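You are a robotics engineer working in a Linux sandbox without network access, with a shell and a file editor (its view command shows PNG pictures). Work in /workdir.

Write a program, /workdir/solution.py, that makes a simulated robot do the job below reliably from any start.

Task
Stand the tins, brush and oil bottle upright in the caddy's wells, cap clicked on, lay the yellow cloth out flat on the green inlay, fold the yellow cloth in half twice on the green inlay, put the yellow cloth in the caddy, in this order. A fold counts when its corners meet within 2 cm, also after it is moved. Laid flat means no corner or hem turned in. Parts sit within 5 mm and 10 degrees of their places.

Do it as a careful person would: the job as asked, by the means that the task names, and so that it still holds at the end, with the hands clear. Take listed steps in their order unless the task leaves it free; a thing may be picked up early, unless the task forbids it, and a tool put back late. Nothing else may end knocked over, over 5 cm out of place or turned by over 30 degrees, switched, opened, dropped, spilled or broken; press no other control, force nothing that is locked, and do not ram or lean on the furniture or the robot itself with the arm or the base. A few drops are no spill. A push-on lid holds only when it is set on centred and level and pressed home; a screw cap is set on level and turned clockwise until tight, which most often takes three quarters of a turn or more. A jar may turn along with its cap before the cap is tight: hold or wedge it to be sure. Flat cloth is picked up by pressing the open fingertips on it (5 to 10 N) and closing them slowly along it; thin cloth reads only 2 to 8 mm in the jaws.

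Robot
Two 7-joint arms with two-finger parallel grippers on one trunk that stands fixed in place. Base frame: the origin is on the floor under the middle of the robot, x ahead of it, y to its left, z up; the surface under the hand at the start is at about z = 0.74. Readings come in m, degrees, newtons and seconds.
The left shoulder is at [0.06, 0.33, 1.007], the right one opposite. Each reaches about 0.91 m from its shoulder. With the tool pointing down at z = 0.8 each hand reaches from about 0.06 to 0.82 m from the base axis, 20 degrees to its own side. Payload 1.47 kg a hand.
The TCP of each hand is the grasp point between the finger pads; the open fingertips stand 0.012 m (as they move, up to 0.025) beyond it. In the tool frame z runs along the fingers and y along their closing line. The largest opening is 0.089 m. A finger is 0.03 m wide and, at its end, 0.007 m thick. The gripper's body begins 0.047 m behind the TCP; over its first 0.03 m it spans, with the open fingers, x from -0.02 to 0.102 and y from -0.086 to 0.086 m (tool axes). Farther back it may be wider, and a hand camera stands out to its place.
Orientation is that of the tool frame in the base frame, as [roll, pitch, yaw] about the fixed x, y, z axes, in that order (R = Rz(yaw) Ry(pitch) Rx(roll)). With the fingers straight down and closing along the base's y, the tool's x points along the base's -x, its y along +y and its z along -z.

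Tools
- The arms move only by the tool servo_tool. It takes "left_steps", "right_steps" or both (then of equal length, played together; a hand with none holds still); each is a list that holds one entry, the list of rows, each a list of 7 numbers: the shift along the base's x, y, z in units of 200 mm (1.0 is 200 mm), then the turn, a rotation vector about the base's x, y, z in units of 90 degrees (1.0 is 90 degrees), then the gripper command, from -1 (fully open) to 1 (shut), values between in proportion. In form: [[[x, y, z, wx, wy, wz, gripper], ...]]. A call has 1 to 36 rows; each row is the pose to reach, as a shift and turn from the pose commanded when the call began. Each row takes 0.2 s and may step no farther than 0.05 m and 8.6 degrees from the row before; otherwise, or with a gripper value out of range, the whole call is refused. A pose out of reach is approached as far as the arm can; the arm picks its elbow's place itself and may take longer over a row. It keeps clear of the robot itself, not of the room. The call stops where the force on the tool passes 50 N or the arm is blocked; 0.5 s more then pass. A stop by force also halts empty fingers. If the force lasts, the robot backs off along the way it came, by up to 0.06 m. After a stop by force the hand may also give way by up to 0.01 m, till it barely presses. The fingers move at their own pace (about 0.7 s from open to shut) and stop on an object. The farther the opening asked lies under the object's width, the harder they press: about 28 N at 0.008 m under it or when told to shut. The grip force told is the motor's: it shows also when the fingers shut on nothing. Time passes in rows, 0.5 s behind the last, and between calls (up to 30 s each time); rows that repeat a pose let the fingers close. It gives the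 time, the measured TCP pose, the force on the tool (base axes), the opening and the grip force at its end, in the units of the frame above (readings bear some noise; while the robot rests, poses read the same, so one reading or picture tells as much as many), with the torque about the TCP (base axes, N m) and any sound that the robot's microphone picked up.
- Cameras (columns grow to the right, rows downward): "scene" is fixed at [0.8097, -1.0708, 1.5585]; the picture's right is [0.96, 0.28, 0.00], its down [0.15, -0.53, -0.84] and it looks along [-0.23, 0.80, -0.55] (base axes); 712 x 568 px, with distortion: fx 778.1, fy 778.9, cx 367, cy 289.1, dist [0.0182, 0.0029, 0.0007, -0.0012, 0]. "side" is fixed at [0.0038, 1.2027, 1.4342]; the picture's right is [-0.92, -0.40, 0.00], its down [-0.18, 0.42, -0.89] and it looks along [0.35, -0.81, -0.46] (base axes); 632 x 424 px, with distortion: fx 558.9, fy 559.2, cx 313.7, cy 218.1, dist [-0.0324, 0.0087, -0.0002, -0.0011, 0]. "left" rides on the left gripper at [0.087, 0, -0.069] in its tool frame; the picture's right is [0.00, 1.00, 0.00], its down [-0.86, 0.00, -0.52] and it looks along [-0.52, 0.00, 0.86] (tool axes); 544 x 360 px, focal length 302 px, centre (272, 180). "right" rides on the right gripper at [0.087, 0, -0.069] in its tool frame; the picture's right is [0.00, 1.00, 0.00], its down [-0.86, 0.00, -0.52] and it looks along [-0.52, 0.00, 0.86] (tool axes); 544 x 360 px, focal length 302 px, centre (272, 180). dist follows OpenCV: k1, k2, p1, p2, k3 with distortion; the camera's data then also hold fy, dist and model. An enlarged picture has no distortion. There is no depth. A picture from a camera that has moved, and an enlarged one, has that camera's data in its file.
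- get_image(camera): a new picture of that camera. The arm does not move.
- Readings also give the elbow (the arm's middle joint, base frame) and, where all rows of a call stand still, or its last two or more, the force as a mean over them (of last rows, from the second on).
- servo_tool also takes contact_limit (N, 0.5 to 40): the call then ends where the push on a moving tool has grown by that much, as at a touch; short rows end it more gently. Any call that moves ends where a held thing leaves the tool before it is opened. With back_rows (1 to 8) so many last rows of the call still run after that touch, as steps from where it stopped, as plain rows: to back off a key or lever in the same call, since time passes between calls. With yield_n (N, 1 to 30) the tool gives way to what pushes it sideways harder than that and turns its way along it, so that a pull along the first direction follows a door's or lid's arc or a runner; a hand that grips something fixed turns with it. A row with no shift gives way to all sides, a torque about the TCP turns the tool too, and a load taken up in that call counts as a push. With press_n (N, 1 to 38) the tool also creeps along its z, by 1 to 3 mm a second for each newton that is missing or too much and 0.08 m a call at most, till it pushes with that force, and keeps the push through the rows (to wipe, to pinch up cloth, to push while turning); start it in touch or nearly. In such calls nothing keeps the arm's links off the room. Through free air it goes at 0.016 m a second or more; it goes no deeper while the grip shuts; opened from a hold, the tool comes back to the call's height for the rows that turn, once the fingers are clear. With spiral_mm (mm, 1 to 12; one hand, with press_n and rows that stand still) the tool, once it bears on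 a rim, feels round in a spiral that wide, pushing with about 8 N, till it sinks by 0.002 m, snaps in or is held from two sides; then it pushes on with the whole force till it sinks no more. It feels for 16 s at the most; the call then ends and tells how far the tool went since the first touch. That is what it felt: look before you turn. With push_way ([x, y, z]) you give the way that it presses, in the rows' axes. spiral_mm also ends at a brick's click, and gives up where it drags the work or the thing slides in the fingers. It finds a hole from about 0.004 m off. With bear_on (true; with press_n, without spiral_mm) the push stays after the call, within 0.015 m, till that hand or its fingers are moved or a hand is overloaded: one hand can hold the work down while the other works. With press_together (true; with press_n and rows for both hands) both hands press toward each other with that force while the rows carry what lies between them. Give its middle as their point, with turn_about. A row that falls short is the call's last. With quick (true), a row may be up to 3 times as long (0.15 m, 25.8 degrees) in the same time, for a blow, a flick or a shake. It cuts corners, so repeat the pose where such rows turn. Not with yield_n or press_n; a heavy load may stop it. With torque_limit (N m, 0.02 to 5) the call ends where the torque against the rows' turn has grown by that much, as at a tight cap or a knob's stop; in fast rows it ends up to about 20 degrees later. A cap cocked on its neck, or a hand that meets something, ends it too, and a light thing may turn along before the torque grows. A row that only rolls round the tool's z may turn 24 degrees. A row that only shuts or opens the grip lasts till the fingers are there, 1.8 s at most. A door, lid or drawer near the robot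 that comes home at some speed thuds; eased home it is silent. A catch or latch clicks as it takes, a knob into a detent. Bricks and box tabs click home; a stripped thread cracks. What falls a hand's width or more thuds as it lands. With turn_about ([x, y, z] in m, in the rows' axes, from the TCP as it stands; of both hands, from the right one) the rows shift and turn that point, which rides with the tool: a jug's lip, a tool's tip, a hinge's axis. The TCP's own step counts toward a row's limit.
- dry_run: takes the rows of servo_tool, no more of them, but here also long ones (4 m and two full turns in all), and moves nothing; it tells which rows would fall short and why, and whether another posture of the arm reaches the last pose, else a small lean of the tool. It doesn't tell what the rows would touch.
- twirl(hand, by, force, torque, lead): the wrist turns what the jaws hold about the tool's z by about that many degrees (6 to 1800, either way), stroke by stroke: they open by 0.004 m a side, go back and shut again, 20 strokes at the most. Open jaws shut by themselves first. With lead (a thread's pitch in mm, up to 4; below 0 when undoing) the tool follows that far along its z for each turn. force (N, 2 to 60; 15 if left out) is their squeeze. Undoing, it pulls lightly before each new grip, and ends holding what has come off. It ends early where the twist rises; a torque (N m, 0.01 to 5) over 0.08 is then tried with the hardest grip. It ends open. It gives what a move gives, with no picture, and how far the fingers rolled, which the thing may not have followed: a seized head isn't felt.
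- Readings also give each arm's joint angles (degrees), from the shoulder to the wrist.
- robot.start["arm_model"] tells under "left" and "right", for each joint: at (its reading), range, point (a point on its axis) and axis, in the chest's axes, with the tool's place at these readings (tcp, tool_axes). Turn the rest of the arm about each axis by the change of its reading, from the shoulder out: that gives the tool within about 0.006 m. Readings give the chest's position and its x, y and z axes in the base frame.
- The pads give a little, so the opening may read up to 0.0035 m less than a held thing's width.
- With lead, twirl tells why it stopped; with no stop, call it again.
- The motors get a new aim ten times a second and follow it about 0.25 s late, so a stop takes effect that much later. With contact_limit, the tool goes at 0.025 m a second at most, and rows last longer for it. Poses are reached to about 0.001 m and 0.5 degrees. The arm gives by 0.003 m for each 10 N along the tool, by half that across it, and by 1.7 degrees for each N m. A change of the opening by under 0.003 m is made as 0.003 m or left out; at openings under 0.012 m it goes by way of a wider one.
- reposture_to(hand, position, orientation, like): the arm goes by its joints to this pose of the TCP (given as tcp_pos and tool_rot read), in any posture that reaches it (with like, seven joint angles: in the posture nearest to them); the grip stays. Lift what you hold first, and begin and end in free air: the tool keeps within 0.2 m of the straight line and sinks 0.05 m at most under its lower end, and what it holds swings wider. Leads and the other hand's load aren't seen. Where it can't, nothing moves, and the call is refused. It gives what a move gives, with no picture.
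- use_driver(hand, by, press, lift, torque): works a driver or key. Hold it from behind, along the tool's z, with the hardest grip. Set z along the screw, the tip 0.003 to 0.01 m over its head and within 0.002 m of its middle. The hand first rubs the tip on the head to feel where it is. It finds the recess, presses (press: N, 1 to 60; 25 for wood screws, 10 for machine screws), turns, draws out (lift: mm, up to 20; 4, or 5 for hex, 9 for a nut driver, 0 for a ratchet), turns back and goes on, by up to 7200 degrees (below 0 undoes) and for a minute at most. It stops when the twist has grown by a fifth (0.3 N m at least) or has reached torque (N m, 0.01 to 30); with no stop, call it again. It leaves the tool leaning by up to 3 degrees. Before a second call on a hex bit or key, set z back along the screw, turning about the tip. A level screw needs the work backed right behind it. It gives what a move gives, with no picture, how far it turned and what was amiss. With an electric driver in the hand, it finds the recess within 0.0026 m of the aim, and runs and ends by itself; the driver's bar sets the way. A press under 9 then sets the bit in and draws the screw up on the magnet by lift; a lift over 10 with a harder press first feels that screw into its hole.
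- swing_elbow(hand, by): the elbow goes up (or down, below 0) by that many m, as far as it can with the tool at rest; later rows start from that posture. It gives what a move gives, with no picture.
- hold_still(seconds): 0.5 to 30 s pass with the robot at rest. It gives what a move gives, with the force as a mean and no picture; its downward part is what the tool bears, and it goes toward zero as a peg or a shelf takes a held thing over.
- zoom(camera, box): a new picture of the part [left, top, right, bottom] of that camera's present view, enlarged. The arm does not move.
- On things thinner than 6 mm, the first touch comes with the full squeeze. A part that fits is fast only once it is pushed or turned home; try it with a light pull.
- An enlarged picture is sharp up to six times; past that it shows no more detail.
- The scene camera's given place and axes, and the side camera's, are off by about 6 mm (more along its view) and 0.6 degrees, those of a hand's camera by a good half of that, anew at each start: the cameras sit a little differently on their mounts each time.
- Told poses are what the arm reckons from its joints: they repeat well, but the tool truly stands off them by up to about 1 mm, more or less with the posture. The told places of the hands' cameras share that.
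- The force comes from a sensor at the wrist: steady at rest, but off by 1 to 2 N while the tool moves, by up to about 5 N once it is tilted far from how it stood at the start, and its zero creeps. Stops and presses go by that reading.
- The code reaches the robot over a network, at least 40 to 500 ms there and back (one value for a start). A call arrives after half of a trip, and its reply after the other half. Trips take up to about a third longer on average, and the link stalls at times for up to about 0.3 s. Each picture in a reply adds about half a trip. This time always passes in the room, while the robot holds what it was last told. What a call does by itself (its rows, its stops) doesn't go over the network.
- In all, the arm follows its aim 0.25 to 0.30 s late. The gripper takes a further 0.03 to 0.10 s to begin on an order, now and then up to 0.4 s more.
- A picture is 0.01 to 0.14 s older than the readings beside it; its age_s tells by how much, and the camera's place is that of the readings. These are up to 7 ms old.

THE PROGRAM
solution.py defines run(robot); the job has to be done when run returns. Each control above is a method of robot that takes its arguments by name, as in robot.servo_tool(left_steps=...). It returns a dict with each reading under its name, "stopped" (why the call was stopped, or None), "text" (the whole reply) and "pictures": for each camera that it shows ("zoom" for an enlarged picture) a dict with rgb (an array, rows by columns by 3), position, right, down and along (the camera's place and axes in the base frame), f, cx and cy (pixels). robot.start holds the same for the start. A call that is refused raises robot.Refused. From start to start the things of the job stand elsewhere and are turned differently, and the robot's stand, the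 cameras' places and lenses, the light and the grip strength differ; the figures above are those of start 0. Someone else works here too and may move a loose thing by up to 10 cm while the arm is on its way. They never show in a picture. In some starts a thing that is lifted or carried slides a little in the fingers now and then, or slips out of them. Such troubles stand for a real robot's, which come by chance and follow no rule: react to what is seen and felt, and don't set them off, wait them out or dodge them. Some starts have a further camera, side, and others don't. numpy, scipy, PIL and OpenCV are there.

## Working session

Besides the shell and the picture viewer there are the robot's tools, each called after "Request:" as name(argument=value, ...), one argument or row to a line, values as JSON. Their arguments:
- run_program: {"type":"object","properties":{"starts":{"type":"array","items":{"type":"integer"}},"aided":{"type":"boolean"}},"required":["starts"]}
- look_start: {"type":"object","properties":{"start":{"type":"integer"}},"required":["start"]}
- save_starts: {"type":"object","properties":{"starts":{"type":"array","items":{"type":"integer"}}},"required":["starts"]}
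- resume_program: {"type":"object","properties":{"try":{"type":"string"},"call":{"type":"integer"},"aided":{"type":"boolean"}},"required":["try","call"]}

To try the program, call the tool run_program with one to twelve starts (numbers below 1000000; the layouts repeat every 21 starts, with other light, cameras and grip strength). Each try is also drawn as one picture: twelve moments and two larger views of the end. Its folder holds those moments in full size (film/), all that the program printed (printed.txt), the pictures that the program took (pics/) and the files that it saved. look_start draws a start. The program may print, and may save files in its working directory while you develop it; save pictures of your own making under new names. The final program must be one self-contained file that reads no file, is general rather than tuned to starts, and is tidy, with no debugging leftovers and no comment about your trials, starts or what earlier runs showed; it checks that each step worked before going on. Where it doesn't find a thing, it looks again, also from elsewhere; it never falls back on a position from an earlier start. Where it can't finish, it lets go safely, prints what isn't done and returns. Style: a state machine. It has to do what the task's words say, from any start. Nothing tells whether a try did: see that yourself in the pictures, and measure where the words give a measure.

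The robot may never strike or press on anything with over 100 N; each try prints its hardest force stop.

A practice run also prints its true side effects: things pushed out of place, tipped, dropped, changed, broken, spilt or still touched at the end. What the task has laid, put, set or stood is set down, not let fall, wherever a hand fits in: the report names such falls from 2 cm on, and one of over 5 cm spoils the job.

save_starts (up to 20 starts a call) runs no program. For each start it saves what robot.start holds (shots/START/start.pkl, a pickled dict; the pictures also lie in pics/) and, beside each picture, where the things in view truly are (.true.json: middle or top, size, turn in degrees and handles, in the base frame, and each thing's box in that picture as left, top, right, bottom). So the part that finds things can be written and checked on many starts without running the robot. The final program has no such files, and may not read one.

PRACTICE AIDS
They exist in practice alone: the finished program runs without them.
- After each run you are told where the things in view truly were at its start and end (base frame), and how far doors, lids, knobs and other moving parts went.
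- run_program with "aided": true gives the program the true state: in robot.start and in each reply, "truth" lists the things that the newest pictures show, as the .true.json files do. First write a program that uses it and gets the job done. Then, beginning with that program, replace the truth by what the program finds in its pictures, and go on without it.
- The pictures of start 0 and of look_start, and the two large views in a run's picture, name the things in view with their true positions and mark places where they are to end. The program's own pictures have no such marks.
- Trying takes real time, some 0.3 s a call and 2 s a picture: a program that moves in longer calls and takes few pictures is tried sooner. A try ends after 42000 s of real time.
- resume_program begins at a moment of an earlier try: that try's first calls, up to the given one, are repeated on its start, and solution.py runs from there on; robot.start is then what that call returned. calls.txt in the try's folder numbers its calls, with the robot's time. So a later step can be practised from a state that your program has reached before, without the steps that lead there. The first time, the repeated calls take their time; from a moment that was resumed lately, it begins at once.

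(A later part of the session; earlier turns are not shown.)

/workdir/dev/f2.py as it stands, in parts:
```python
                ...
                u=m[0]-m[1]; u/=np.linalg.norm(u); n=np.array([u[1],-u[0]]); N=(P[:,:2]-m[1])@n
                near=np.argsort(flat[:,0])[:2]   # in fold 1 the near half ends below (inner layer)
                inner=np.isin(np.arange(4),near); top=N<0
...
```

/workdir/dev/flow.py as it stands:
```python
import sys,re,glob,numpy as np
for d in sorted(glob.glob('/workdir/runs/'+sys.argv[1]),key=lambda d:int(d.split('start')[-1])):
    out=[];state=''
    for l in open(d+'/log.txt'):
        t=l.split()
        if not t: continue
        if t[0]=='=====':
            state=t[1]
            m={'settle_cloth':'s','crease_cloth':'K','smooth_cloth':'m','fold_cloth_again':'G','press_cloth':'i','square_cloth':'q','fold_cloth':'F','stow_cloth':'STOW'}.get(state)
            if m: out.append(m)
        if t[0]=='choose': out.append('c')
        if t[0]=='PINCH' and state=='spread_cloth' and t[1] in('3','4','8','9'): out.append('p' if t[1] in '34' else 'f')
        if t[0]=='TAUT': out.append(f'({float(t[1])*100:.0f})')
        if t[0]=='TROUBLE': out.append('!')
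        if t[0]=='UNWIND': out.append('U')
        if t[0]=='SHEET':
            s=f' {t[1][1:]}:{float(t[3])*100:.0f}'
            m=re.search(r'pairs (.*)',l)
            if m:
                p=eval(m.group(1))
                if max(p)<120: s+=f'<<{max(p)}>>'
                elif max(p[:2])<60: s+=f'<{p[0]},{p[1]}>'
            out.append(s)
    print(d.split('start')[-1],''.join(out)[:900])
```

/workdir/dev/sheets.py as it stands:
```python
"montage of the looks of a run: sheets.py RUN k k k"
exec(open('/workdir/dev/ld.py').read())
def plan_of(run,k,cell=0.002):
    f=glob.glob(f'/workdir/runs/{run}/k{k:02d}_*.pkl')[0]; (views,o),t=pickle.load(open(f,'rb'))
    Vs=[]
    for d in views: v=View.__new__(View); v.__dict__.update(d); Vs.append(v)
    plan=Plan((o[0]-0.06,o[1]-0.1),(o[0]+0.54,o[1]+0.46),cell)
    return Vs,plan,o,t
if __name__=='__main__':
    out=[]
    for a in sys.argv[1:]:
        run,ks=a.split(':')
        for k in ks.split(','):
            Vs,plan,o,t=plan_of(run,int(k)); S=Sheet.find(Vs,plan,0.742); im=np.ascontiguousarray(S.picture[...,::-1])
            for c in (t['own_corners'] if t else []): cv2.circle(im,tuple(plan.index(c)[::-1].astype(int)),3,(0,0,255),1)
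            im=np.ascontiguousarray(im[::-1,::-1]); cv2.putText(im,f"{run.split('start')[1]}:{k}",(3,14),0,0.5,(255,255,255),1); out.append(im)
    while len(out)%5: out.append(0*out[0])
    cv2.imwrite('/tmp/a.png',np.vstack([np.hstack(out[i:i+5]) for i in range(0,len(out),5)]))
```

```bash
cd /workdir; python3 dev/flow.py '090_*' | cut -c1-420; sed -i 's/# in fold 1 the near half ends below (inner layer)//' dev/f2.py; python3 dev/f2.py '090_*'
```

```text
0  0:17c(45) 1:49c(23) 2:52c(26) 3:88c(24) 4:88c(27) 5:97c(27) 6:98K 7:93c(26) 8:97q 9:97F 10:50<6,15>GU 13:26<<30>>i 14:26<<30>>STOW 15:26<<21>>
1 U 0:22c(31) 1:70c(32) 2:83c(27) 3:80c(27)U 4:100K 5:98c(27) 6:101F 7:51<5,6>G 10:45<13,7> 11:41c(36)UU 12:51c(48) 13:52c(25) 14:96s 15:98c(26) 16:100c(26) 17:99c(25) 18:99s 19:99K 20:96c(25)U 21:99q 22:100F 23:51<21,9>G
2 U 0:20c(24) 1:57c(26) 2:66c! 3:50c(20) 4:57c(27) 5:72c(25) 6:90c(27) 7:100K 8:99c(27) 9:100q 10:100F 11:51<9,18>GU 14:26<<13>>i 15:26<<11>>STOW 16:25<<16>>
5 U! 0:22 1:30c(38) 2:49c(24) 3:96c(27)U 4:98K 5:97c(28)U 6:101q 7:99q 8:100F 9:51<4,2>G 12:26<<11>>i 13:26<<11>>STOW 14:26<<17>>
6 !U 0:18c(32) 1:72c(32) 2:71c(39) 3:48c(47) 4:48c(26) 5:95c(27) 6:101K 7:99c(26) 8:100q 9:100F 10:51<6,8>G 13:26<<12>>i 14:26<<13>>STOW 15:25<<10>>
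9  0:30c(37)U 1:56c(25) 2:92c(27) 3:101K 4:100c(27) 5:101F 6:51<3,4>G 9:26<<14>>i 10:26<<14>>STOW 11:26<<9>>
10  0:18c(36) 1:44c(26) 2:100K 3:99c(27) 4:101F 5:51<4,9>G 8:23<4,9> 9:41c(31) 10:53c(28)U 11:50c(43) 12:52!! 13:52c!! 14:52c(25) 15:67c(38) 16:83c(26)UU 17:89c(27) 18:99K 19:97c(27)U 20:100F
11  0:22 1:26 2:40c(44) 3:47c(26) 4:90c(27)U 5:98K 6:95c(27) 7:99q 8:99F 9:51<6,7>G 12:26<<11>>i 13:26<<11>>STOW 14:25<<16>>
13 U 0:17c(20) 1:33c(34) 2:70c(28) 3:83c(28) 4:100K 5:99c(27) 6:100q 7:100q 8:100F 9:51<5,5>G 12:26<<12>>i 13:26<<11>>STOW 14:24<<15>>
15 U 0:17c(14) 1:23c(39) 2:58c(25) 3:92c(26) 4:96c(25) 5:93c(25) 6:95c(26) 7:94c(25)U 8:95c(25) 9:93c(25) 10:95 11:42c(46)U 12:44c(24) 13:93c(25) 14:94c(26) 15:94c(25)
18  0:23c(24) 1:71c(38)U 2:93c(26) 3:96c(27) 4:100s 5:100K 6:98c(26) 7:101F 8:52<15,5>G 11:26<<17>>i 12:26<<15>>STOW 13:25<<22>>
20 U 0:25 1:39c(32) 2:96c(39) 3:91c(25) 4:98c(27) 5:100K 6:98c(26) 7:100q 8:100F 9:51<14,6>G 12:47<15,19> 13:29c(38) 14:40c(34) 15:47c(47) 16:52c(26)
090_0 294 L n0 [   5   -3   -2   -5] u0 [  -1   -3   -0    5] n [ 133  123  115  126] x [ -14   -4   14    4] u [  -0    2   -6    4] z [   0   13    0    0]  30 s 4.5:3,3
090_2 322 R n0 [   1   -4    1  -11] u0 [   2   -5   -4    7] n [ 129  122  129  118] x [  -2    2    1   -1] u [   3   -4   -2    3] z [   5   10    0    0]  13 s 4.5:4,4
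090_5 282 R n0 [   0   -1   -0   -0] u0 [   0   -1   -2    2] n [ 132  132  131  130] x [  -2   -2    4    0] u [   2    0   -6    4] z [   4    6    0    2]  11 s 4.5:5,5
090_6 297 L n0 [   0   -5    3   -0] u0 [   3    0   -5    2] n [ 132  127  131  129] x [  -3   -0    6   -2] u [   0   -2   -3    4] z [   7    7    0    4]  12 s 4.5:4,3
090_9 196 R n0 [   2   -1   -1   -2] u0 [   2    0   -3    0] n [ 133  129  129  128] x [  -4   -4    8   -0] u [   1    1   -3    2] z [   1    4    1    0]  14 s 4.5:3,4
090_11 288 R n0 [   1   -6    4   -2] u0 [   4    3   -4   -2] n [ 129  117  134  130] x [  -4    3    2   -1] u [   3    1   -5    1] z [   7    7    2    6]  11 s 4.5:4,4
090_13 238 L n0 [   3    1   -4   -6] u0 [   4    0   -4    0] n [ 133  131  129  127] x [  -2   -3    6   -0] u [   2   -4   -2    4] z [   7    8    0    5]  12 4.5:4,5
090_18 235 R n0 [   0   -8    2   -2] u0 [   2   -4   -1    2] n [ 133  125  132  128] x [  -4    1    5   -2] u [   3   -2   -4    2] z [   1   16    0    0]  17 s s 4.5:4,4
```

```bash
cd /workdir; python3 dev/lh.py '090_*' 2is | cut -c1-250
```

```text
s0 #294 2 k10 L[206,206]W[298,294] [27,48,5][24,340,13] pairs [5,3,-2] [2,8,-12]
    SIDES {1: np.float64(299.3), -1: np.float64(299.8)}
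    pinched [27,32] n [115,-123,-133,126] u [-38,-30,-30,-25]
    laid [[14,-6,-4],[-4,3,10],[-14,-1,-4],[4,5,-4]] MAX 29
   -> k13 L[153,150]W[210,200] [16,134,3] [[14,-6,-3],[-4,2,10],[-14,0,-3],[4,4,-3]] MAX 30
s0 #329 i k13 L[153,150]W[210,200] [16,134,3] [[14,-6,-3],[-4,2,10],[-14,0,-3],[4,4,-3]] MAX 30
   -> k14 L[153,150]W[210,201] [16,134,3] [[14,-6,-3],[-4,2,10],[-14,0,-3],[4,4,-3]] MAX 30
s0 #342 s k14 L[153,150]W[210,201] [16,134,3] [[14,-6,-3],[-4,2,10],[-14,0,-3],[4,4,-3]] MAX 30
    laid [[15,-6,-4],[-3,4,11],[-16,-2,-4],[3,5,-4]] MAX 31
    laid [[-6,-7,-6],[2,-4,11],[-1,12,1],[5,-1,-6]] MAX 21
   -> k15 L[204,207]W[161,148] [157,-51,11] [[-6,-7,-6],[2,-4,10],[-1,12,1],[5,-2,-6]] MAX 21
s1 #225 2 k7 L[208,207]W[303,298] [27,347,2][26,52,0] pairs [3,-3,-2] [3,-5,0]
    SIDES {1: np.float64(306.0), -1: np.float64(300.9)}
   -> k10 L[206,207]W[279,265] [27,331,1][29,66,0] pairs [11,7,-1] [4,-6,2]
s1 #574 2 k23 L[208,207]W[297,301] [35,47,0][31,344,4] pairs [-3,14,16] [-7,0,5]
    SIDES {1: np.float64(301.3), -1: np.float64(297.9)}
s2 #322 2 k11 L[208,207]W[302,297] [31,32,0][36,319,11] pairs [-7,5,4] [-11,12,8]
    SIDES {1: np.float64(312.4), -1: np.float64(300.9)}
    pinched [38,35] n [-129,118,129,-122] u [162,155,166,169]
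    laid [[-2,-3,1],[-1,-3,-4],[1,2,-4],[3,4,6]] MAX 13
   -> k14 L[150,151]W[211,208] [18,323,4] [[-2,-3,1],[-1,-3,-4],[1,2,-4],[2,4,6]] MAX 13
s2 #357 i k14 L[150,151]W[211,208] [18,323,4] [[-2,-3,1],[-1,-3,-4],[1,2,-4],[2,4,6]] MAX 13
   -> k15 L[151,151]W[210,207] [18,323,3] [[-2,-3,1],[-1,-2,-3],[1,2,-3],[2,4,6]] MAX 11
s2 #369 s k15 L[151,151]W[210,207] [18,323,3] [[-2,-3,1],[-1,-2,-3],[1,2,-3],[2,4,6]] MAX 11
    laid [[-2,-3,1],[-1,-2,-3],[1,2,-3],[2,3,6]] MAX 11
    laid [[-2,4,2],[-2,3,-4],[3,1,-4],[1,-9,6]] MAX 16
   -> k16 L[203,205]W[149,150] [332,-30,9] [[-2,4,2],[-2,3,-4],[2,1,-4],[2,-9,6]] MAX 16
s5 #282 2 k9 L[209,209]W[299,297] [27,344,0][28,48,1] pairs [4,0,0] [1,-1,-1]
    SIDES {1: np.float64(304.1), -1: np.float64(302.0)}
    pinched [48,48] n [131,-132,-132,130] u [158,159,157,154]
    laid [[5,5,-3],[-3,0,2],[-2,-2,1],[1,-4,-1]] MAX 11
   -> k12 L[150,150]W[212,209] [14,318,3] [[4,6,-3],[-2,0,3],[-2,-2,1],[0,-4,-1]] MAX 11
s5 #316 i k12 L[150,150]W[212,209] [14,318,3] [[4,6,-3],[-2,0,3],[-2,-2,1],[0,-4,-1]] MAX 11
   -> k13 L[150,150]W[212,208] [14,318,3] [[4,5,-3],[-2,0,2],[-2,-2,1],[0,-4,-1]] MAX 11
s5 #328 s k13 L[150,150]W[212,208] [14,318,3] [[4,5,-3],[-2,0,2],[-2,-2,1],[0,-4,-1]] MAX 11
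    laid [[4,5,-3],[-2,0,2],[-2,-2,2],[0,-4,0]] MAX 10
    laid [[4,0,-4],[2,-9,0],[-3,6,4],[-3,2,-1]] MAX 16
   -> k14 L[204,209]W[148,152] [326,-29,8] [[4,0,-4],[2,-9,0],[-3,6,4],[-3,2,0]] MAX 17
s6 #297 2 k10 L[208,208]W[301,297] [34,351,4][33,54,0] pairs [-3,-5,-2] [-7,-3,0]
    SIDES {1: np.float64(304.0), -1: np.float64(306.8)}
    pinched [39,31] n [-132,129,131,-127] u [-24,-23,-30,-28]
    laid [[-3,0,3],[-2,4,-1],[6,-3,-4],[0,-2,2]] MAX 12
   -> k13 L[152,152]W[211,211] [18,133,4] [[-3,0,2],[-2,4,0],[6,-3,-4],[0,-2,2]] MAX 12
s6 #325 i k13 L[152,152]W[211,211] [18,133,4] [[-3,0,2],[-2,4,0],[6,-3,-4],[0,-2,2]] MAX 12
   -> k14 L[153,152]W[211,210] [19,133,4] [[-4,0,3],[-2,4,-1],[6,-3,-4],[-1,-2,2]] MAX 13
s6 #338 s k14 L[153,152]W[211,210] [19,133,4] [[-4,0,3],[-2,4,-1],[6,-3,-4],[-1,-2,2]] MAX 13
    laid [[-4,1,3],[-1,4,-1],[6,-3,-4],[0,-1,2]] MAX 13
    laid [[0,3,3],[3,1,-1],[-2,-4,-4],[-1,1,3]] MAX 10
   -> k15 L[204,206]W[149,145] [131,-51,9] [[0,3,3],[4,1,-1],[-2,-4,-4],[-1,0,3]] MAX 10
s9 #196 2 k6 L[207,208]W[300,299] [25,343,3][28,48,0] pairs [3,-1,-1] [2,-3,0]
    SIDES {1: np.float64(304.5), -1: np.float64(302.0)}
    pinched [33,39] n [129,-129,-133,128] u [161,162,160,158]
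    laid [[9,3,0],[-5,-1,2],[-3,-1,0],[0,-2,-1]] MAX 15
   -> k9 L[151,150]W[210,209] [18,320,2] [[8,3,0],[-4,-1,2],[-4,-1,0],[0,-2,-2]] MAX 14
s9 #225 i k9 L[151,150]W[210,209] [18,320,2] [[8,3,0],[-4,-1,2],[-4,-1,0],[0,-2,-2]] MAX 14
   -> k10 L[150,150]W[211,209] [18,320,1] [[8,4,0],[-4,0,2],[-4,-2,0],[0,-2,-1]] MAX 14
s9 #237 s k10 L[150,150]W[211,209] [18,320,1] [[8,4,0],[-4,0,2],[-4,-2,0],[0,-2,-1]] MAX 14
    laid [[9,4,0],[-5,-1,2],[-4,-1,0],[-1,-2,-1]] MAX 15
    laid [[4,-5,-1],[-1,3,3],[-1,3,0],[-1,0,-1]] MAX 10
   -> k11 L[208,207]W[148,150] [332,-42,7] [[4,-5,-1],[0,1,3],[-2,3,0],[-2,0,-1]] MAX 9
s10 #158 2 k5 L[209,206]W[299,298] [26,347,0][26,55,0] pairs [3,-3,0] [3,-8,0]
    SIDES {1: np.float64(302.8), -1: np.float64(302.0)}
   -> k8 L[209,207]W[138,136] [25,331,0][25,71,0] pairs [4,-1,0] [3,-9,0]
s11 #288 2 k9 L[206,207]W[302,297] [24,347,0][31,52,2] pairs [2,-6,0] [1,-7,-2]
    SIDES {1: np.float64(307.2), -1: np.float64(305.8)}
    pinched [4,36] n [134,-117,-129,130] u [156,150,148,153]
    laid [[2,5,-3],[4,0,1],[-4,-3,1],[-1,-1,0]] MAX 11
   -> k12 L[149,154]W[211,206] [15,313,6] [[2,5,-4],[3,-1,2],[-4,-3,2],[-1,-1,0]] MAX 11
s11 #322 i k12 L[149,154]W[211,206] [15,313,6] [[2,5,-4],[3,-1,2],[-4,-3,2],[-1,-1,0]] MAX 11
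   -> k13 L[149,153]W[211,206] [15,313,5] [[2,5,-3],[4,0,1],[-4,-3,1],[-1,-1,0]] MAX 11
s11 #334 s k13 L[149,153]W[211,206] [15,313,5] [[2,5,-3],[4,0,1],[-4,-3,1],[-1,-1,0]] MAX 11
    laid [[2,5,-4],[4,0,2],[-4,-3,2],[-2,-1,0]] MAX 11
    laid [[4,-2,-3],[1,-10,0],[-3,8,2],[-1,4,1]] MAX 18
   -> k14 L[202,207]W[147,153] [342,-41,10] [[4,-2,-3],[0,-9,0],[-3,7,2],[-1,3,1]] MAX 16
s13 #238 2 k9 L[208,207]W[299,299] [32,352,3][28,58,0] pairs [-4,-2,-1] [-4,-2,1]
    SIDES {1: np.float64(301.6), -1: np.float64(302.9)}
    pinched [39,44] n [-133,127,129,-131] u [-21,-24,-28,-26]
    laid [[-2,2,2],[0,4,0],[6,-2,-4],[-4,-4,3]] MAX 12
   -> k12 L[153,148]W[211,208] [14,142,5] [[-2,2,2],[0,4,0],[6,-2,-5],[-3,-4,3]] MAX 12
s13 #268 i k12 L[153,148]W[211,208] [14,142,5] [[-2,2,2],[0,4,0],[6,-2,-5],[-3,-4,3]] MAX 12
   -> k13 L[152,148]W[211,208] [13,142,4] [[-2,2,2],[0,4,0],[6,-2,-4],[-3,-4,3]] MAX 11
s13 #281 s k13 L[152,148]W[211,208] [13,142,4] [[-2,2,2],[0,4,0],[6,-2,-4],[-3,-4,3]] MAX 11
    laid [[-4,2,3],[-2,4,1],[4,-2,-3],[4,-3,0]] MAX 11
    laid [[1,5,4],[3,4,2],[-2,1,-4],[-1,-10,-1]] MAX 16
   -> k14 L[200,207]W[149,141] [132,-54,9] [[0,5,4],[4,4,2],[-2,1,-4],[-2,-9,-1]] MAX 15
s18 #235 2 k8 L[211,208]W[300,302] [30,51,0][30,347,0] pairs [-6,8,11] [-3,4,2]
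    SIDES {1: np.float64(302.9), -1: np.float64(300.9)}
    pinched [43,43] n [-133,128,132,-125] u [157,159,163,163]
    laid [[-4,-3,-3],[-2,-3,-4],[5,3,-4],[1,2,11]] MAX 16
   -> k11 L[150,151]W[212,210] [19,320,4] [[-4,-3,-3],[-2,-2,-4],[5,4,-4],[1,2,12]] MAX 17
s18 #269 i k11 L[150,151]W[212,210] [19,320,4] [[-4,-3,-3],[-2,-2,-4],[5,4,-4],[1,2,12]] MAX 17
   -> k12 L[151,151]W[212,210] [20,321,4] [[-4,-3,-2],[-2,-3,-4],[5,3,-4],[1,2,10]] MAX 15
s18 #281 s k12 L[151,151]W[212,210] [20,321,4] [[-4,-3,-2],[-2,-3,-4],[5,3,-4],[1,2,10]] MAX 15
    laid [[-6,-2,-3],[-4,-2,-4],[4,4,-4],[7,2,10]] MAX 19
    laid [[-1,6,-2],[-3,5,-3],[2,1,-4],[3,-12,10]] MAX 22
   -> k13 L[203,211]W[149,150] [339,-42,10] [[-2,6,-2],[-3,4,-4],[2,2,-4],[3,-12,10]] MAX 22
s20 #261 2 k9 L[207,208]W[299,300] [31,47,13][30,342,5] pairs [8,11,-3] [1,3,-5]
    SIDES {1: np.float64(307.1), -1: np.float64(311.3)}
   -> k12 L[206,210]W[280,265] [30,62,13][29,327,2] pairs [9,12,-3] [11,15,-2]
```

```bash
cd /workdir; grep -n "=====\|TROUBLE\|NIP\|PINCH\|SHEET\|choose\|TAUT\|DRAPE\|SLACK\|unpinched" runs/090_start10/log.txt | cut -c1-230 | sed -n '22,75p'; python3 dev/sheets.py 090_start10:5,8,9,10,11,12,13,14,15,16 090_start1:7,10 090_start20:9,12,13
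```

```text
146:   SHEET k2 area 0.999 L [416, 413] W [294, 294] short [-4, -1, 3, 3, -1, 2, 0, -2] over [-23, -41, -72] | open 0.98 c [[432, 335, 14], [432, 46, 12], [22, 56, 0], [33, 349, 0]] pairs [399, 410, 289, 293, 496, 501]
147:===== judge_cloth None 91
148:===== crease_cloth None 91
175:   NIP 5.5 [0.0024, 0.0019]
180:===== look_at_cloth None 106
189:   SHEET k3 area 0.990 L [414, 412] W [292, 294] short [-1, 0, 4, 4, -1, 1, 3, -2] over [-23, -41, -72] | open 0.97 c [[431, 335, 14], [429, 45, 11], [22, 58, 0], [36, 349, 0]] pairs [395, 407, 290, 291, 494, 497]
190:===== judge_cloth None 113
191:===== spread_cloth None 113
195:   choose 11.0 11.16 88 [([0.344, 0.171], 1.0), ([0.332, -0.12], 1.0)]
208:   SLACK [(0.0029, 13.5)]
210:   NIP 6 [0.0024, 0.0024]
213:   PINCH 0.0 [0.0024, 0.0024] [[-95.204, 1.72, 0.145, 0.0], [93.495, 1.473, 0.491, 0.0]]
216:   TAUT 0.268 [ 0.  -2.4 -0.4] [ 0.   1.9 -0.2]
218:   DRAPE 0.4 0.445
226:===== look_at_cloth None 134
233:   SHEET k4 area 1.008 L [416, 415] W [296, 294] short [-4, -3, 1, 3, -1, -4, -3, -4] over [-15, -46, -78] | open 1.0 c [[14, 343, 0], [16, 49, 0], [426, 48, 10], [424, 341, 11]] pairs [410, 410, 294, 293, 507, 502]
234:===== judge_cloth None 139
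235:===== fold_cloth None 139
245:   NIP 5.5 [0.0024, 0.0024]
248:   PINCH 0.0 [0.0024, 0.0024] [[-89.6, -0.201, 0.199, 0.0], [90.3, -0.1, -0.001, 0.0]]
256:===== look_at_cloth None 153
263:   SHEET k5 area 0.510 L [209, 206] W [299, 298] short  over [-25, -46, -74] | open 0.51 c [[26, 347, 0], [26, 55, 0], [29, 47, 0], [29, 344, 0]] pairs [4, 9, 292, 297, 300, 289]
264:===== fold_cloth_again None 158
285:   SLACK [(0.0048, 14.9)]
287:   NIP 4.5 [0.0024, 0.0043]
290:   PINCH 0.0 [0.0024, 0.0043] [[0.3, -0.2, -0.001, 0.0], [0.526, -17.893, -0.938, 0.0]]
294:===== look_at_cloth None 176
300:   SHEET k8 area 0.234 L [209, 207] W [138, 136] short  over [-24, -61, -221] | open 0.47 c [[25, 331, 0], [25, 71, 0], [28, 62, 0], [29, 330, 0]] pairs [4, 9, 260, 268, 269, 259]
301:===== judge_cloth None 180
302:===== spread_cloth None 180
313:   SLACK [(0.0024, 7.9)]
315:   NIP 4 [0.0024]
318:   PINCH 0.0 [0.0024] [[-39.498, -0.69, -0.209, 0.0]]
323:===== look_at_cloth None 195
329:   SHEET k9 area 0.410 L [383, 383] W [202, 202] short  over [-80, -4, -89] | open 0.42 c [[189, 275, 0], [308, 288, 2], [85, 97, 7], [194, 126, 0]] pairs [149, 294, 120, 113, 206, 198]
330:===== judge_cloth None 199
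331:===== spread_cloth None 199
335:   choose 6.21 6.45 98 [([0.387, 0.044], 0.43), ([0.427, -0.178], 1.0)]
357:   SLACK [(0.006, 2.5)]
359:   NIP 6 [0.0029, 0.0031]
362:   PINCH 0.0 [0.0029, 0.0031] [[-123.71, 2.634, -1.277, 0.0], [-68.091, 2.469, 0.562, 0.0]]
365:   TAUT 0.3127 [-0.6 -2.8 -0.5] [-0.1  2.3 -0.3]
367:   DRAPE 0.23 0.445
376:===== look_at_cloth None 224
384:   SHEET k10 area 0.526 L [249, 249] W [391, 391] short  over [-32, -55, 3] | open 0.52 c [[200, 398, 14], [29, 342, 0], [328, 150, 0], [136, 165, 0]] pairs [242, 355, 180, 193, 279, 207]
385:===== judge_cloth None 230
386:===== spread_cloth None 230
390:   choose 6.0 6.17 129 [([0.336, 0.164], 1.0), ([0.499, -0.063], 0.0)]
406:   NIP 6 [0.0029, 0.0084]
409:   PINCH 0.0 [0.0024, 0.0036] [[-58.5, 1.62, 0.993, 0.0], [130.095, 1.413, 1.582, 0.0]]
412:   TAUT 0.2824 [-0.1 -1.8 -0.5] [-0.3  1.2 -0.1]
414:   DRAPE 0.23 0.445
423:===== look_at_cloth None 252
433:   SHEET k11 area 0.502 L [253, 253] W [384, 384] short  over [-20, 36, -68] | open 0.5 c [[20, 317, 6], [248, 348, 1], [177, 25, 3], [237, 132, 2]] pairs [285, 331, 230, 123, 332, 216]
```

View /tmp/a.png

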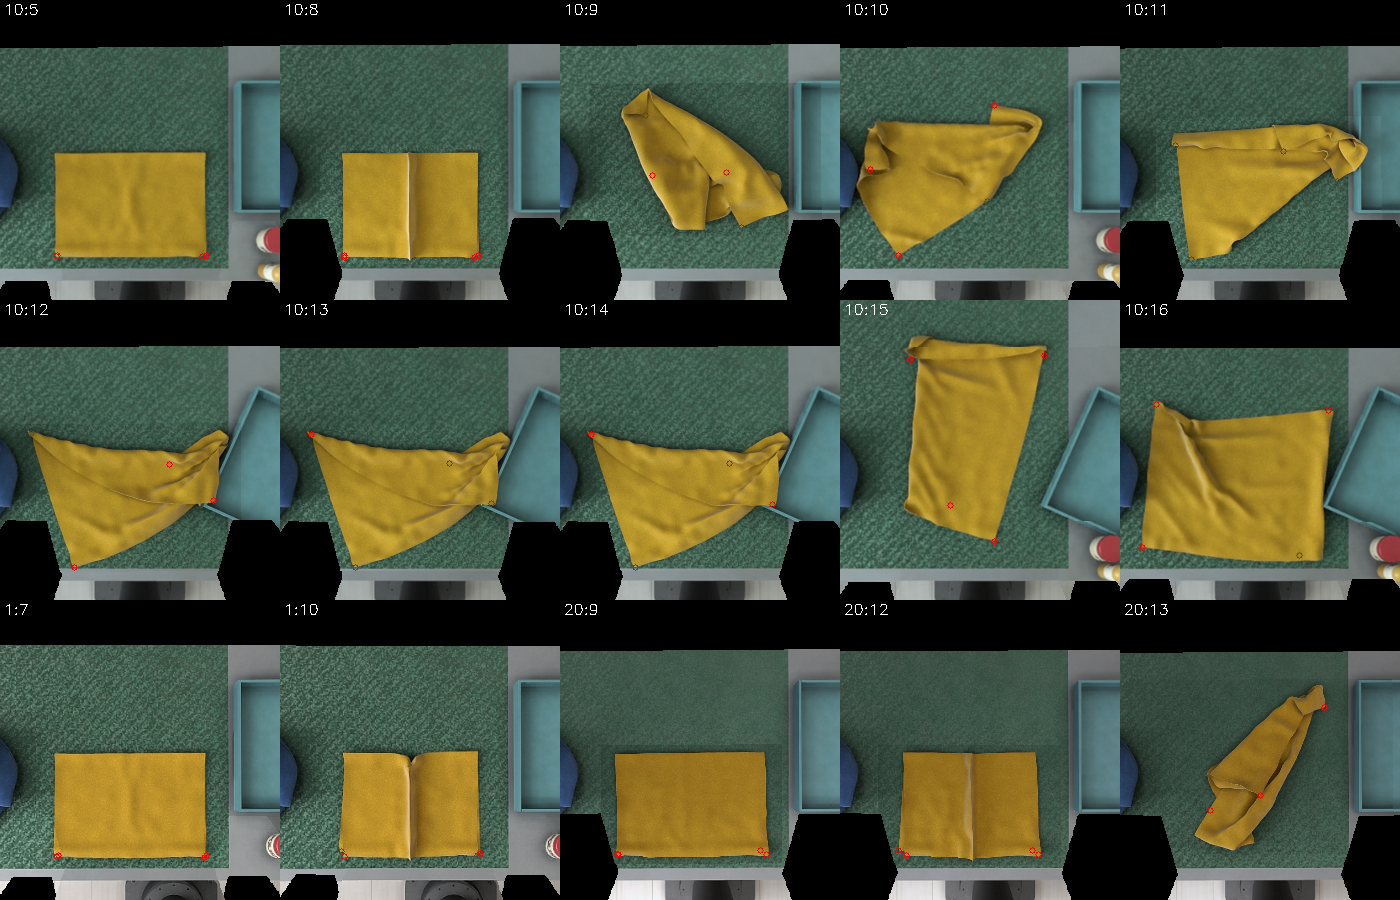

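```bash
cd /workdir; sed -n '433,500p' runs/090_start10/log.txt | cut -c1-330; for s in 1 20; do grep -A45 "===== fold_cloth_again" runs/090_start$s/log.txt | grep "NIP\|PINCH\|SLACK\|pinched"; done
```

```text
   SHEET k11 area 0.502 L [253, 253] W [384, 384] short  over [-20, 36, -68] | open 0.5 c [[20, 317, 6], [248, 348, 1], [177, 25, 3], [237, 132, 2]] pairs [285, 331, 230, 123, 332, 216]
===== judge_cloth None 258
===== spread_cloth None 258
#259 dry_run t=None real1 every row is in reach
#260 servo_tool t=529.2 real6  n21 L[0.3393, 0.1257, 0.7927][-82, 0, 0] F[-0.6, -0.1, -0.3] w0.0427 g0.1 n21 R[0.534, -0.1946, 0.7998][-25, -5, 2] F[-0.2, -0.3, 0.3] w0.0425 g0.0
   choose 6.86 7.11 121 [([0.327, 0.139], 1.0), ([0.55, -0.214], 0.79)]
#261 servo_tool t=530.4 real7  n2 L[0.3403, 0.124, 0.7768][-82, 0, 0] F[-0.3, -0.3, -0.3] w0.0427 g0.0 n2 R[0.5337, -0.1951, 0.7822][-25, -6, 2] F[-0.1, -0.5, 0.2] w0.0425 g0.1
#262 servo_tool t=531.4 real6  n1 L[0.3399, 0.1255, 0.7681][-82, 0, 0] F[-0.3, -0.3, -0.6] w0.0427 g0.0 n1 R[0.5349, -0.1949, 0.7738][-25, -5, 3] F[0.0, -0.7, 0.7] w0.0425 g0.1
#263 servo_tool t=532.9 real10 {'press_n': 5.95, 'push_way': [0, 0, -1]} n4 L[0.3414, 0.1247, 0.7649][-82, 0, 0] F[-0.3, -0.3, 5.1] w0.0432 g0.6 n4 R[0.5352, -0.1945, 0.771][-25, -5, 3] F[-2.6, -1.0, 6.5] w0.0432 g1.2
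   press left 5.4 -1.0 [0.3  0.04]
   press right 6.3 0.4 [-5.2  2.8]
#264 servo_tool t=534.5 real11 {'press_n': 5.95, 'push_way': [0, 0, -1]} n4 L[0.3414, 0.1246, 0.7646][-82, 1, 0] F[-1.1, 1.1, 8.2] w0.0437 g1.0 n4 R[0.5357, -0.1942, 0.7709][-26, -6, 3] F[-2.1, -1.0, 6.1] w0.0427 g0.4
   press left 8.5 -0.04 [0.99 0.13]
   press right 5.9 0.04 [-5.51  2.63]
#265 servo_tool t=553.3 real158 {'press_n': 5.95, 'push_way': [0, 0, -1]} n11 L[0.3417, 0.1241, 0.7665][-82, 1, 0] F[-1.5, 0.6, 8.0] w0.0096 g21.7 n11 R[0.5357, -0.1948, 0.7718][-25, -5, 3] F[1.0, -0.3, 4.4] w0.0065 g22.4 | heard: thud
   NIP 6 [0.0096, 0.0065]
#266 servo_tool t=554.7 real13 {'press_n': 3, 'push_way': [0, 0, -1]} n3 L[0.3415, 0.1242, 0.7666][-82, 1, 0] F[0.1, -0.3, 3.5] w0.0096 g22.0 n3 R[0.5356, -0.1948, 0.7718][-25, -5, 3] F[1.9, 0.0, 2.9] w0.0065 g21.7
#267 servo_tool t=555.9 real11  n2 L[0.3398, 0.125, 0.7905][-82, 1, 0] F[-0.2, -0.4, -0.5] w0.0096 g22.1 n2 R[0.5351, -0.1953, 0.7949][-25, -5, 3] F[-0.6, -0.6, -3.4] w0.0072 g22.1
   PINCH 0.0 [0.0096, 0.0072] [[-82.299, 0.72, -0.104, 0.0], [-25.427, -5.386, 3.112, 0.0]]
#268 servo_tool t=559.2 real29  n13 L[0.367, 0.2061, 1.2043][-113, 0, 0] F[-0.3, -0.6, -0.8] w0.0096 g22.2 n13 R[0.3671, -0.1683, 1.2051][-56, -4, 5] F[-0.1, -0.4, -0.4] w0.0019 g21.7
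#269 servo_tool t=561.6 real22 {'contact_limit': 3} n3 L[0.3671, 0.2366, 1.2034][-113, 0, 0] F[-0.2, -2.7, -0.5] w0.0096 g21.8 n3 R[0.3682, -0.1993, 1.2051][-56, -4, 5] F[-0.3, 2.1, -0.1] w0.0019 g21.2 | stopped in row 3 (right hand): the force on the tool changed by as much as was asked; the commanded pose now lies on the row's
   TAUT 0.434 [-0.2 -2.7 -0.5] [-0.3  2.1 -0.1]
#270 servo_tool t=562.8 real10  n2 L[0.367, 0.1973, 1.2052][-113, 0, 0] F[-0.5, -0.2, -0.5] w0.0096 g21.6 n2 R[0.3671, -0.1329, 1.2043][-57, 0, 0] F[-0.2, -0.3, -0.6] w0.0019 g22.0
   DRAPE 0.23 0.445
#271 servo_tool t=566.0 real24  n12 L[0.2463, 0.198, 0.9243][-114, 0, 0] F[-0.5, -0.2, -0.5] w0.0096 g21.8 n12 R[0.2469, -0.1325, 0.9245][-56, 0, 0] F[-0.2, -0.4, -0.1] w0.0019 g21.8
#272 servo_tool t=569.4 real29  n13 L[0.5231, 0.1971, 0.7891][-113, 0, 0] F[-0.4, -0.6, -0.5] w0.0096 g21.8 n13 R[0.5222, -0.1327, 0.7888][-57, 0, 0] F[-0.5, -0.3, -0.2] w0.0019 g22.0
#273 get_image t=None real3 {'camera': 'scene'}
#274 servo_tool t=571.0 real13  n2 L[0.5373, 0.1981, 0.7683][-113, 0, 0] F[-0.6, -0.2, 0.5] w0.0096 g21.9 n2 R[0.5385, -0.1315, 0.7717][-56, 0, 0] F[-1.5, -0.6, 6.5] w0.0019 g22.1
#275 get_image t=None real4 {'camera': 'scene'}
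    laid [[233, 394, 18], [-27, 306, -2], [180, 120, 0], [117, 35, 26]] tips [[230, 377, 3], [232, 48, 6]]
#276 servo_tool t=573.5 real23  n1 L[0.5368, 0.1981, 0.7683][-113, 0, 0] F[-0.5, 0.0, 0.0] w0.0139 g0.0 n1 R[0.539, -0.1315, 0.7726][-56, 0, 0] F[-0.3, -0.4, 0.2] w0.0139 g0.1
#277 servo_tool t=575.2 real12  n5 L[0.5769, 0.1979, 0.8174][-113, 0, 0] F[-0.4, -0.3, -0.2] w0.0199 g0.1 n5 R[0.5763, -0.133, 0.8141][-56, 0, 0] F[-0.2, -0.4, -0.1] w0.0199 g0.0
===== look_at_cloth None 277
#278 servo_tool t=580.2 real5  n21 L[0.4588, 0.0284, 1.084][-16, 27, 0] F[-0.2, -0.3, -0.3] w0.0787 g0.0 n21 R[0.3912, -0.3438, 1.0499][-8, 0, 0] F[-0.1, -0.5, -0.2] w0.0787 g0.0
#279 servo_tool t=581.6 real1  n3 L[0.4381, 0.0013, 1.1183][0, 31, 0] F[-0.2, -0.2, -0.3] w0.0888 g0.0 n3 R[0.3603, -0.3804, 1.081][0, 0, 0] F[-0.1, -0.4, -0.1] w0.0888 g0.0
#280 servo_tool t=582.6 real1  n1 L[0.4382, 0.0013, 1.1151][0, 31, 0] F[-0.3, -0.2, -0.1] w0.0888 g0.0
#281 get_image t=None real1 {'camera': 'left'}
#282 zoom t=None real1 {'camera': 'left', 'box': [113, 100, 402, 291]}
   kept 12 look
   SHEET k12 area 0.515 L [268, 268] W [396, 396] short  over [-7, -4, -23] | open 0.52 c [[274, 396, 15], [4, 310, 0], [211, 121, 0], [139, 33, 16]] pairs [387, 280, 284, 115, 283, 309]
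===== judge_cloth None 282
===== spread_cloth None 282
#283 servo_tool t=586.2 real3  n9 L[0.3596, 0.3798, 1.0805][0, 0, -1] F[-0.2, -0.4, -0.4] w0.0888 g0.0 n9 R[0.3597, -0.3804, 1.0807][0, 0, 0] F[-0.3, -0.5, 0.1] w0.0888 g0.2
#284 dry_run t=None real0 every row is in reach
#285 servo_tool t=591.1 real6  n18 L[0.4706, -0.1207, 0.7927][-50, 0, 0] F[-0.1, 0.0, -0.2] w0.0401 g0.1
#286 servo_tool t=592.3 real8  n2 L[0.4712, -0.1275, 0.7886][-50, 0, -1] F[-2.7, -2.1, 12.9] w0.0324 g3.3
TROUBLE the left hand did not arrive (out of reach)
===== look_at_cloth None 286
#287 servo_tool t=593.7 real8  n15 L[0.4711, -0.1222, 0.8643][-50, 0, 0] F[-0.5, -0.1, 0.0] w0.0295 g0.1 n15 R[0.3595, -0.3804, 1.0796][0, 0, 0] F[-0.3, -0.5, 0.0] w0.0888 g0.1 | stopped in row 3 (left hand): the held thing left the tool; the commanded pose is now the measured one
TROUBLE the left hand did not arrive (stopped in row 3 (left hand): the held thing left the tool; the commanded pose is now the measured one)
===== look_at_cloth None 287
#288 servo_tool t=596.8 real3  n12 L[0.4389, 0.001, 1.118][0, 31, 0] F[-0.4, 0.0, -0.3] w0.0888 g0.1 n12 R[0.3602, -0.3798, 1.0798][0, 0, 0] F[-0.3, -0.3, 0.1] w0.0888 g0.0
#289 servo_tool t=597.8 real1  n1 L[0.4377, 0.0011, 1.1159][0, 31, 0] F[-0.1, -0.2, -0.2] w0.0888 g0.1
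#290 get_image t=None real1 {'camera': 'left'}
#291 zoom t=None real1 {'camera': 'left', 'box': [115, 102, 397, 289]}
   kept 13 look
   SHEET k13 area 0.519 L [266, 266] W [400, 400] short  over [-7, -1, -22] | open 0.52 c [[272, 396, 16], [4, 309, 0], [212, 121, 0], [132, 36, 23]] pairs [386, 280, 282, 119, 282, 302]
===== judge_cloth None 291
===== spread_cloth None 291
#292 dry_run t=None real2 every row is in reach
#293 servo_tool t=605.5 real7  n21 L[0.3267, 0.1201, 0.7935][-76, 0, 0] F[-0.3, 0.0, -0.2] w0.0427 g0.0 n21 R[0.4468, -0.136, 0.7933][81, 0, 0] F[-0.2, -0.3, 0.4] w0.0425 g0.1
   choose 8.37 8.49 115 [([0.312, 0.134], 1.0), ([0.435, -0.15], 1.0)]
#294 servo_tool t=606.6 real8  n2 L[0.3261, 0.1217, 0.7766][-76, 0, 0] F[-0.3, 0.0, -0.3] w0.0427 g0.1 n2 R[0.451, -0.1354, 0.7894][81, 0, 0] F[-5.9, -5.7, 30.8] w0.0468 g7.8
TROUBLE the right hand did not arrive (out of reach)
===== look_at_cloth None 294
#295 servo_tool t=611.8 real11  n22 L[0.4394, 0.0008, 1.1171][0, 31, 0] F[-0.2, 0.0, -0.5] w0.0888 g0.1 n22 R[0.3572, -0.3809, 1.0672][0, 0, 0] F[-0.4, -0.6, -0.2] w0.0864 g0.0
TROUBLE the right hand did not arrive (out of reach)
===== look_at_cloth None 295
   NIP 4.5 [0.0023, 0.0026]
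   PINCH 0.0 [0.0023, 0.0026] [[-0.028, 36.1, -0.623, 0.0], [179.983, 12.1, -1.087, 0.0]]
   SLACK [(0.005, 5.5)]
   NIP 4.5 [0.0023, 0.0043]
   PINCH 0.0 [0.0023, 0.0043] [[0.826, 35.63, -1.309, 0.0], [180.721, 11.997, 0.348, 0.0]]
   NIP 4.5 [0.0037, 0.0022]
   PINCH 0.0 [0.0037, 0.0022] [[1.308, -18.223, 0.744, 0.0], [1.052, 5.881, 1.105, 0.0]]
```

```bash
cd /workdir; cat src/50_room.py; grep -B12 -A3 "TROUBLE" runs/090_start2/log.txt | cut -c1-330; python3 dev/sheets.py 090_start15:3,4,5,6,7,8,9,10,13,14,15,16 090_start0:6,7,8
```

```text
# ----------------------------------------------------------------------------
# The caddy, and where everything stands
# ----------------------------------------------------------------------------

class Caddy:
    """Its own axes start in the middle of its top: x runs along the wells, y from them across the tray."""

    HALF = np.array([0.125, 0.1325])
    HEIGHT, DEPTH, WALL = 0.026, 0.021, 0.005
    TRAY_EDGE, WELL_ROW = -0.0625, -0.0975
    WELLS = {POLISH: (-0.089, 0.0255), WAX: (-0.02, 0.021), BOTTLE: (0.042, 0.0169), BRUSH: (0.098, 0.0079)}

    def __init__(self, top, yaw):
        self.top, self.yaw = np.array(top, float), yaw
        self.frame = turning(np.radians(yaw) * UP)

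    def point(self, x, y, z=0.0):
        return self.top + self.frame @ [x, y, z]

    def local(self, points):
        return (points - self.top) @ self.frame

    def well(self, shape):
        """The middle of the floor of the shape's well."""
        return self.point(self.WELLS[shape][0], self.WELL_ROW, -self.DEPTH)

    def tray(self, x=0.0, y=0.0):
        return self.point(x, (self.TRAY_EDGE + self.HALF[1] - self.WALL) / 2 + y, -self.DEPTH)

    def over_tray(self, points):
        x, y, _ = np.moveaxis(self.local(points), -1, 0)
        return (np.abs(x) < self.HALF[0] - self.WALL) & (y > self.TRAY_EDGE) & (y < self.HALF[1] - self.WALL)

    def distance(self, points):
        (a, b), w, p = self.HALF, self.WALL, self.local(points)
        boxes = np.array([(-a, -b, 0, a, self.TRAY_EDGE), (-a, -b, 0, w - a, b), (a - w, -b, 0, a, b),
                          (-a, b - w, 0, a, b), (-a, -b, -self.DEPTH, a, b)])
        p = p[..., None, :]
        excess = np.concatenate([np.maximum(boxes[:, :2] - p[..., :2], p[..., :2] - boxes[:, 3:]),
                                 p[..., 2:] - boxes[:, 2:3]], -1)
        return beyond(excess).min(-1)

    def edges(self, filled=()):
        (a, b), w = self.HALF, self.WALL
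        found = [ring((x, self.WELL_ROW, 0), r, 36) for shape, (x, r) in self.WELLS.items() if shape not in filled]
        found += [line((s * a, 0.006 - b, 0), (s * a, b - 0.006, 0), 30) for s in (-1, 1)]
        found += [line((s * (a - w), self.TRAY_EDGE + 0.006, 0), (s * (a - w), b - w - 0.006, 0), 22) for s in (-1, 1)]
        found += [line((0.01 - a, y, 0), (a - 0.01, y, 0), 30) for y in (-b, self.TRAY_EDGE, b - w, b)]
        return np.vstack([f[0] for f in found]), np.vstack([f[1] for f in found])

    def fit(self, views, slide, filled=(), spread=None):
        """The caddy that suits the pictures' edges, and how well. A spread for the caddy's shift and turn
        that goes on with one for the camera's shift and turn also gives the camera's mounting error."""
        points, tangents = self.edges(filled)

        def carry(x, view, p):
            if len(x) > 4:
                view.correct(x[4:])
            return self.top + x[:3] + p @ (turning(x[3] * UP) @ self.frame).T

        x, share = fit_edges(views, lambda *_: (points, tangents @ self.frame.T), carry,
                             spread or (slide, slide, 0.0002, 4 * slide), slide)
        return Caddy(self.top + x[:3], self.yaw + np.degrees(x[3])), share, x[4:]

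    @classmethod
    def find(cls, view, table, filled=()):
        """The caddy, if the picture shows most of it."""
        plan = Plan((0.15, -0.85), (1.15, 0.45), 0.003)
        teal = view.sample(view.colours["teal"], plan.points(table + cls.HEIGHT)) > 0.5
        for piece in pieces(opened(closed(teal, 3), 2), 1000)[:2]:
            middle, size, angle = cv2.minAreaRect(outline(piece).astype(np.float32))
            if np.abs(np.sort(size) * plan.cell - 2 * cls.HALF).max() < 0.03:
                top = at(plan.place(middle), table + cls.HEIGHT)
                fits = [cls(top, wrap(angle + 90 * k)).fit([view], 0.012, filled) for k in range(4)]
                caddy, share, _ = max(fits, key=lambda fit: fit[1])
                if share > 0.45:
                    return caddy
        return None


class Room:
    """What is known of the table: its height, the caddy and the places of the parts."""

    def __init__(self):
        self.table = 0.74
        self.caddy = None
        self.places = {}
        self.stowed = []

    def goal(self, shape):
        if shape is CAP:
            return self.goal(BOTTLE)[0] + UP * (CAP_SEAT - BOTTLE.length / 2 + CAP.length / 2), UP
        return self.caddy.well(shape) + UP * shape.length / 2, UP

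    def set_caddy(self, caddy):
        self.caddy = caddy
        self.places.update({shape: self.goal(shape) for shape in self.stowed})

    def clearance(self, centres, radii=0.0, without=None):
        """From spheres to the nearest thing, leaving out the part named."""
        distances = [centres[..., 2] - self.table, self.caddy.distance(centres)]
        distances += [shape.distance(place, centres) for shape, place in self.places.items() if shape is not without]
        return float((np.min(distances, axis=0) - radii).min())

    def resting(self, shape, xy, axis):
        """The centres that the shape has when it rests over the points xy."""
        centres = np.concatenate([xy, np.full((len(xy), 1), self.table)], 1)
        caddy = self.caddy
        inside = (np.abs(caddy.local(centres)[:, :2]) < caddy.HALF).all(1)
        sunk = caddy.over_tray(centres)
        for owner, (_, radius) in caddy.WELLS.items():
            if standing(axis) and radius > shape.hold.width / 2:
                sunk |= np.linalg.norm(xy - caddy.well(owner)[:2], axis=1) < radius - shape.radius + 0.005
        centres[:, 2] += inside * caddy.HEIGHT - sunk * caddy.DEPTH + shape.half_height(axis)
        return centres

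    def seeds(self, shape, views):
        """Patches of the shape's colours and of about its size: (view, pixel, height along the shape)."""
        points, _, areas, colours = shape.skin
        keys = sorted(set(colours) & {"red", "cream", "yellow", "blue", "black"})
        for view, colour, least in itertools.product(views, keys, (0.4, 0.9)):
            _, _, stats, middles = cv2.connectedComponentsWithStats((view.colours[colour] > least).astype(np.uint8))
            band = colours == colour
            spots = view.on_level(middles, self.table + 0.02)
            size = stats[:, cv2.CC_STAT_AREA] * (np.linalg.norm(spots - view.position, axis=1) / view.focal[0]) ** 2
            ratio = np.abs(np.log(size / (0.12 * areas[band].sum()) + 1e-9))
            near = (np.abs(spots[:, :2] - [0.62, -0.1]) < [0.42, 0.6]).all(1)
            for k in [k for k in np.argsort(ratio) if ratio[k] < 1.7 and near[k]][:5]:
                yield view, middles[k], np.average(points[band, 2], weights=areas[band])

    def search(self, shape, views):
        """Places where the shape may rest, by the pictures' colours: [(likeness, place)], best first."""
        grid = np.stack(np.meshgrid(*[np.linspace(-1, 1, 7)] * 2), -1).reshape(-1, 2)

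        def best_near(xy, axis, span):
            centres = self.resting(shape, xy + span * grid, axis)
            seeing = [view for view in views if view.sees(centres).mean() > 0.7]
            scores = sum((shape.likeness(view, centres, axis) for view in seeing), np.zeros(len(grid)))
            return scores.max() / (len(seeing) + 0.3 * (len(views) > 1) + 1e-9), (centres[np.argmax(scores)], axis)

        found, tried = [], collections.defaultdict(list)
        for (view, pixel, height), axis in itertools.product(self.seeds(shape, views), shape.resting_axes()):
            spot = view.on_level(pixel, self.table + shape.half_height(axis) + height * axis[2]) - height * axis
            if all(norm(spot - other) > 0.005 for other in tried[tuple(axis)]):
                tried[tuple(axis)].append(spot)
                found.append(best_near(spot[:2], axis, 0.01))
        found = [max((best_near(centre[:2], turning(np.radians(turn) * UP) @ axis, 0.003) for turn in (0, -5, 5)), key=lambda f: f[0])
                 for _, (centre, axis) in sorted(found, key=lambda f: -f[0])[:16]]
        return sorted(found, key=lambda f: -f[0])
#97 servo_tool t=188.4 real8 {'press_n': 5.9, 'push_way': [0, 0, -1]} n4 L[0.7699, 0.1713, 0.7645][7, 6, 0] F[-1.0, 0.2, 6.4] w0.043 g0.9 n4 R[0.5218, 0.1159, 0.7672][13, 12, 2] F[-0.2, -0.2, 5.8] w0.043 g0.7
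   press left 6.6 0.32 [ 6.37 -0.27]
   press right 5.8 0.8 [12.12  1.77]
#98 servo_tool t=189.9 real9 {'press_n': 5.9, 'push_way': [0, 0, -1]} n4 L[0.7699, 0.1713, 0.7645][6, 6, 0] F[-1.1, 0.1, 6.5] w0.043 g0.6 n4 R[0.5217, 0.1158, 0.7673][13, 13, 2] F[1.2, 1.1, 5.1] w0.043 g0.6
   press left 6.7 0.1 [ 6.26 -0.19]
   press right 5.1 -0.02 [12.58  1.57]
#99 servo_tool t=203.8 real98 {'press_n': 5.9, 'push_way': [0, 0, -1]} n11 L[0.77, 0.1707, 0.7661][7, 6, -1] F[0.3, -0.6, 6.2] w0.0056 g3.2 n11 R[0.5222, 0.1152, 0.7679][13, 13, 1] F[1.1, -0.6, 6.4] w0.0024 g27.7
   SLACK [(0.0056, 3.2)]
#100 servo_tool t=206.2 real20  n3 L[0.7704, 0.171, 0.7665][7, 6, -1] F[-0.8, -0.3, 0.2] w0.0024 g27.7
   NIP 6 [0.0024, 0.0024]
#101 servo_tool t=207.5 real11 {'press_n': 3, 'push_way': [0, 0, -1]} n3 L[0.7708, 0.1705, 0.7659][7, 6, 0] F[-1.6, 0.1, 3.4] w0.0024 g27.6 n3 R[0.5222, 0.1152, 0.768][14, 13, 1] F[1.0, 0.0, 2.7] w0.0024 g27.5
#102 servo_tool t=208.5 real8  n2 L[0.7702, 0.1708, 0.7672][7, 6, 0] F[0.0, -0.3, 0.6] w0.0024 g27.6 n2 R[0.5205, 0.1149, 0.7679][13, 12, 1] F[-0.2, 0.5, 0.0] w0.0024 g27.8 | stops so far: 1 stopped in row 2 (left hand): the arm was blocked (arm near the other arm); the commanded pose is now the measured one
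TROUBLE the left hand did not arrive (stopped in row 2 (left hand): the arm was blocked (arm near the other arm); the commanded pose is now the measured one)
#103 servo_tool t=211.0 real22  n8 L[0.8473, 0.0868, 0.849][7, 32, -8] F[-0.6, -0.6, 0.0] w0.0024 g27.9 n8 R[0.6089, 0.0264, 0.8548][13, 12, 1] F[0.6, -0.3, 0.3] w0.0024 g28.0 | stops so far: 1
#104 servo_tool t=214.7 real36 {'contact_limit': 8} n4 L[0.8467, 0.0868, 0.7807][7, 33, -9] F[-0.6, -0.4, 0.3] w0.0024 g28.2 n4 R[0.6091, 0.0269, 0.7791][13, 12, 1] F[0.8, 0.0, 0.5] w0.0024 g28.3 | stops so far: 1
#105 servo_tool t=215.9 real9  n1 L[0.8465, 0.0866, 0.7804][7, 33, -9] F[-0.5, -0.4, 0.1] w0.0136 g0.1 n1 R[0.609, 0.0273, 0.7781][13, 12, 1] F[0.4, 0.1, -0.2] w0.0133 g0.0 | stops so far: 1Traceback (most recent call last):
  File "/workdir/dev/sheets.py", line 14, in <module>
    Vs,plan,o,t=plan_of(run,int(k)); S=Sheet.find(Vs,plan,0.742); im=np.ascontiguousarray(S.picture[...,::-1])
                ~~~~~~~^^^^^^^^^^^^
  File "/workdir/dev/sheets.py", line 4, in plan_of
    f=glob.glob(f'/workdir/runs/{run}/k{k:02d}_*.pkl')[0]; (views,o),t=pickle.load(open(f,'rb'))
      ~~~~~~~~~~~~~~~~~~~~~~~~~~~~~~~~~~~~~~~~~~~~~~~~^^^
IndexError: list index out of range
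```

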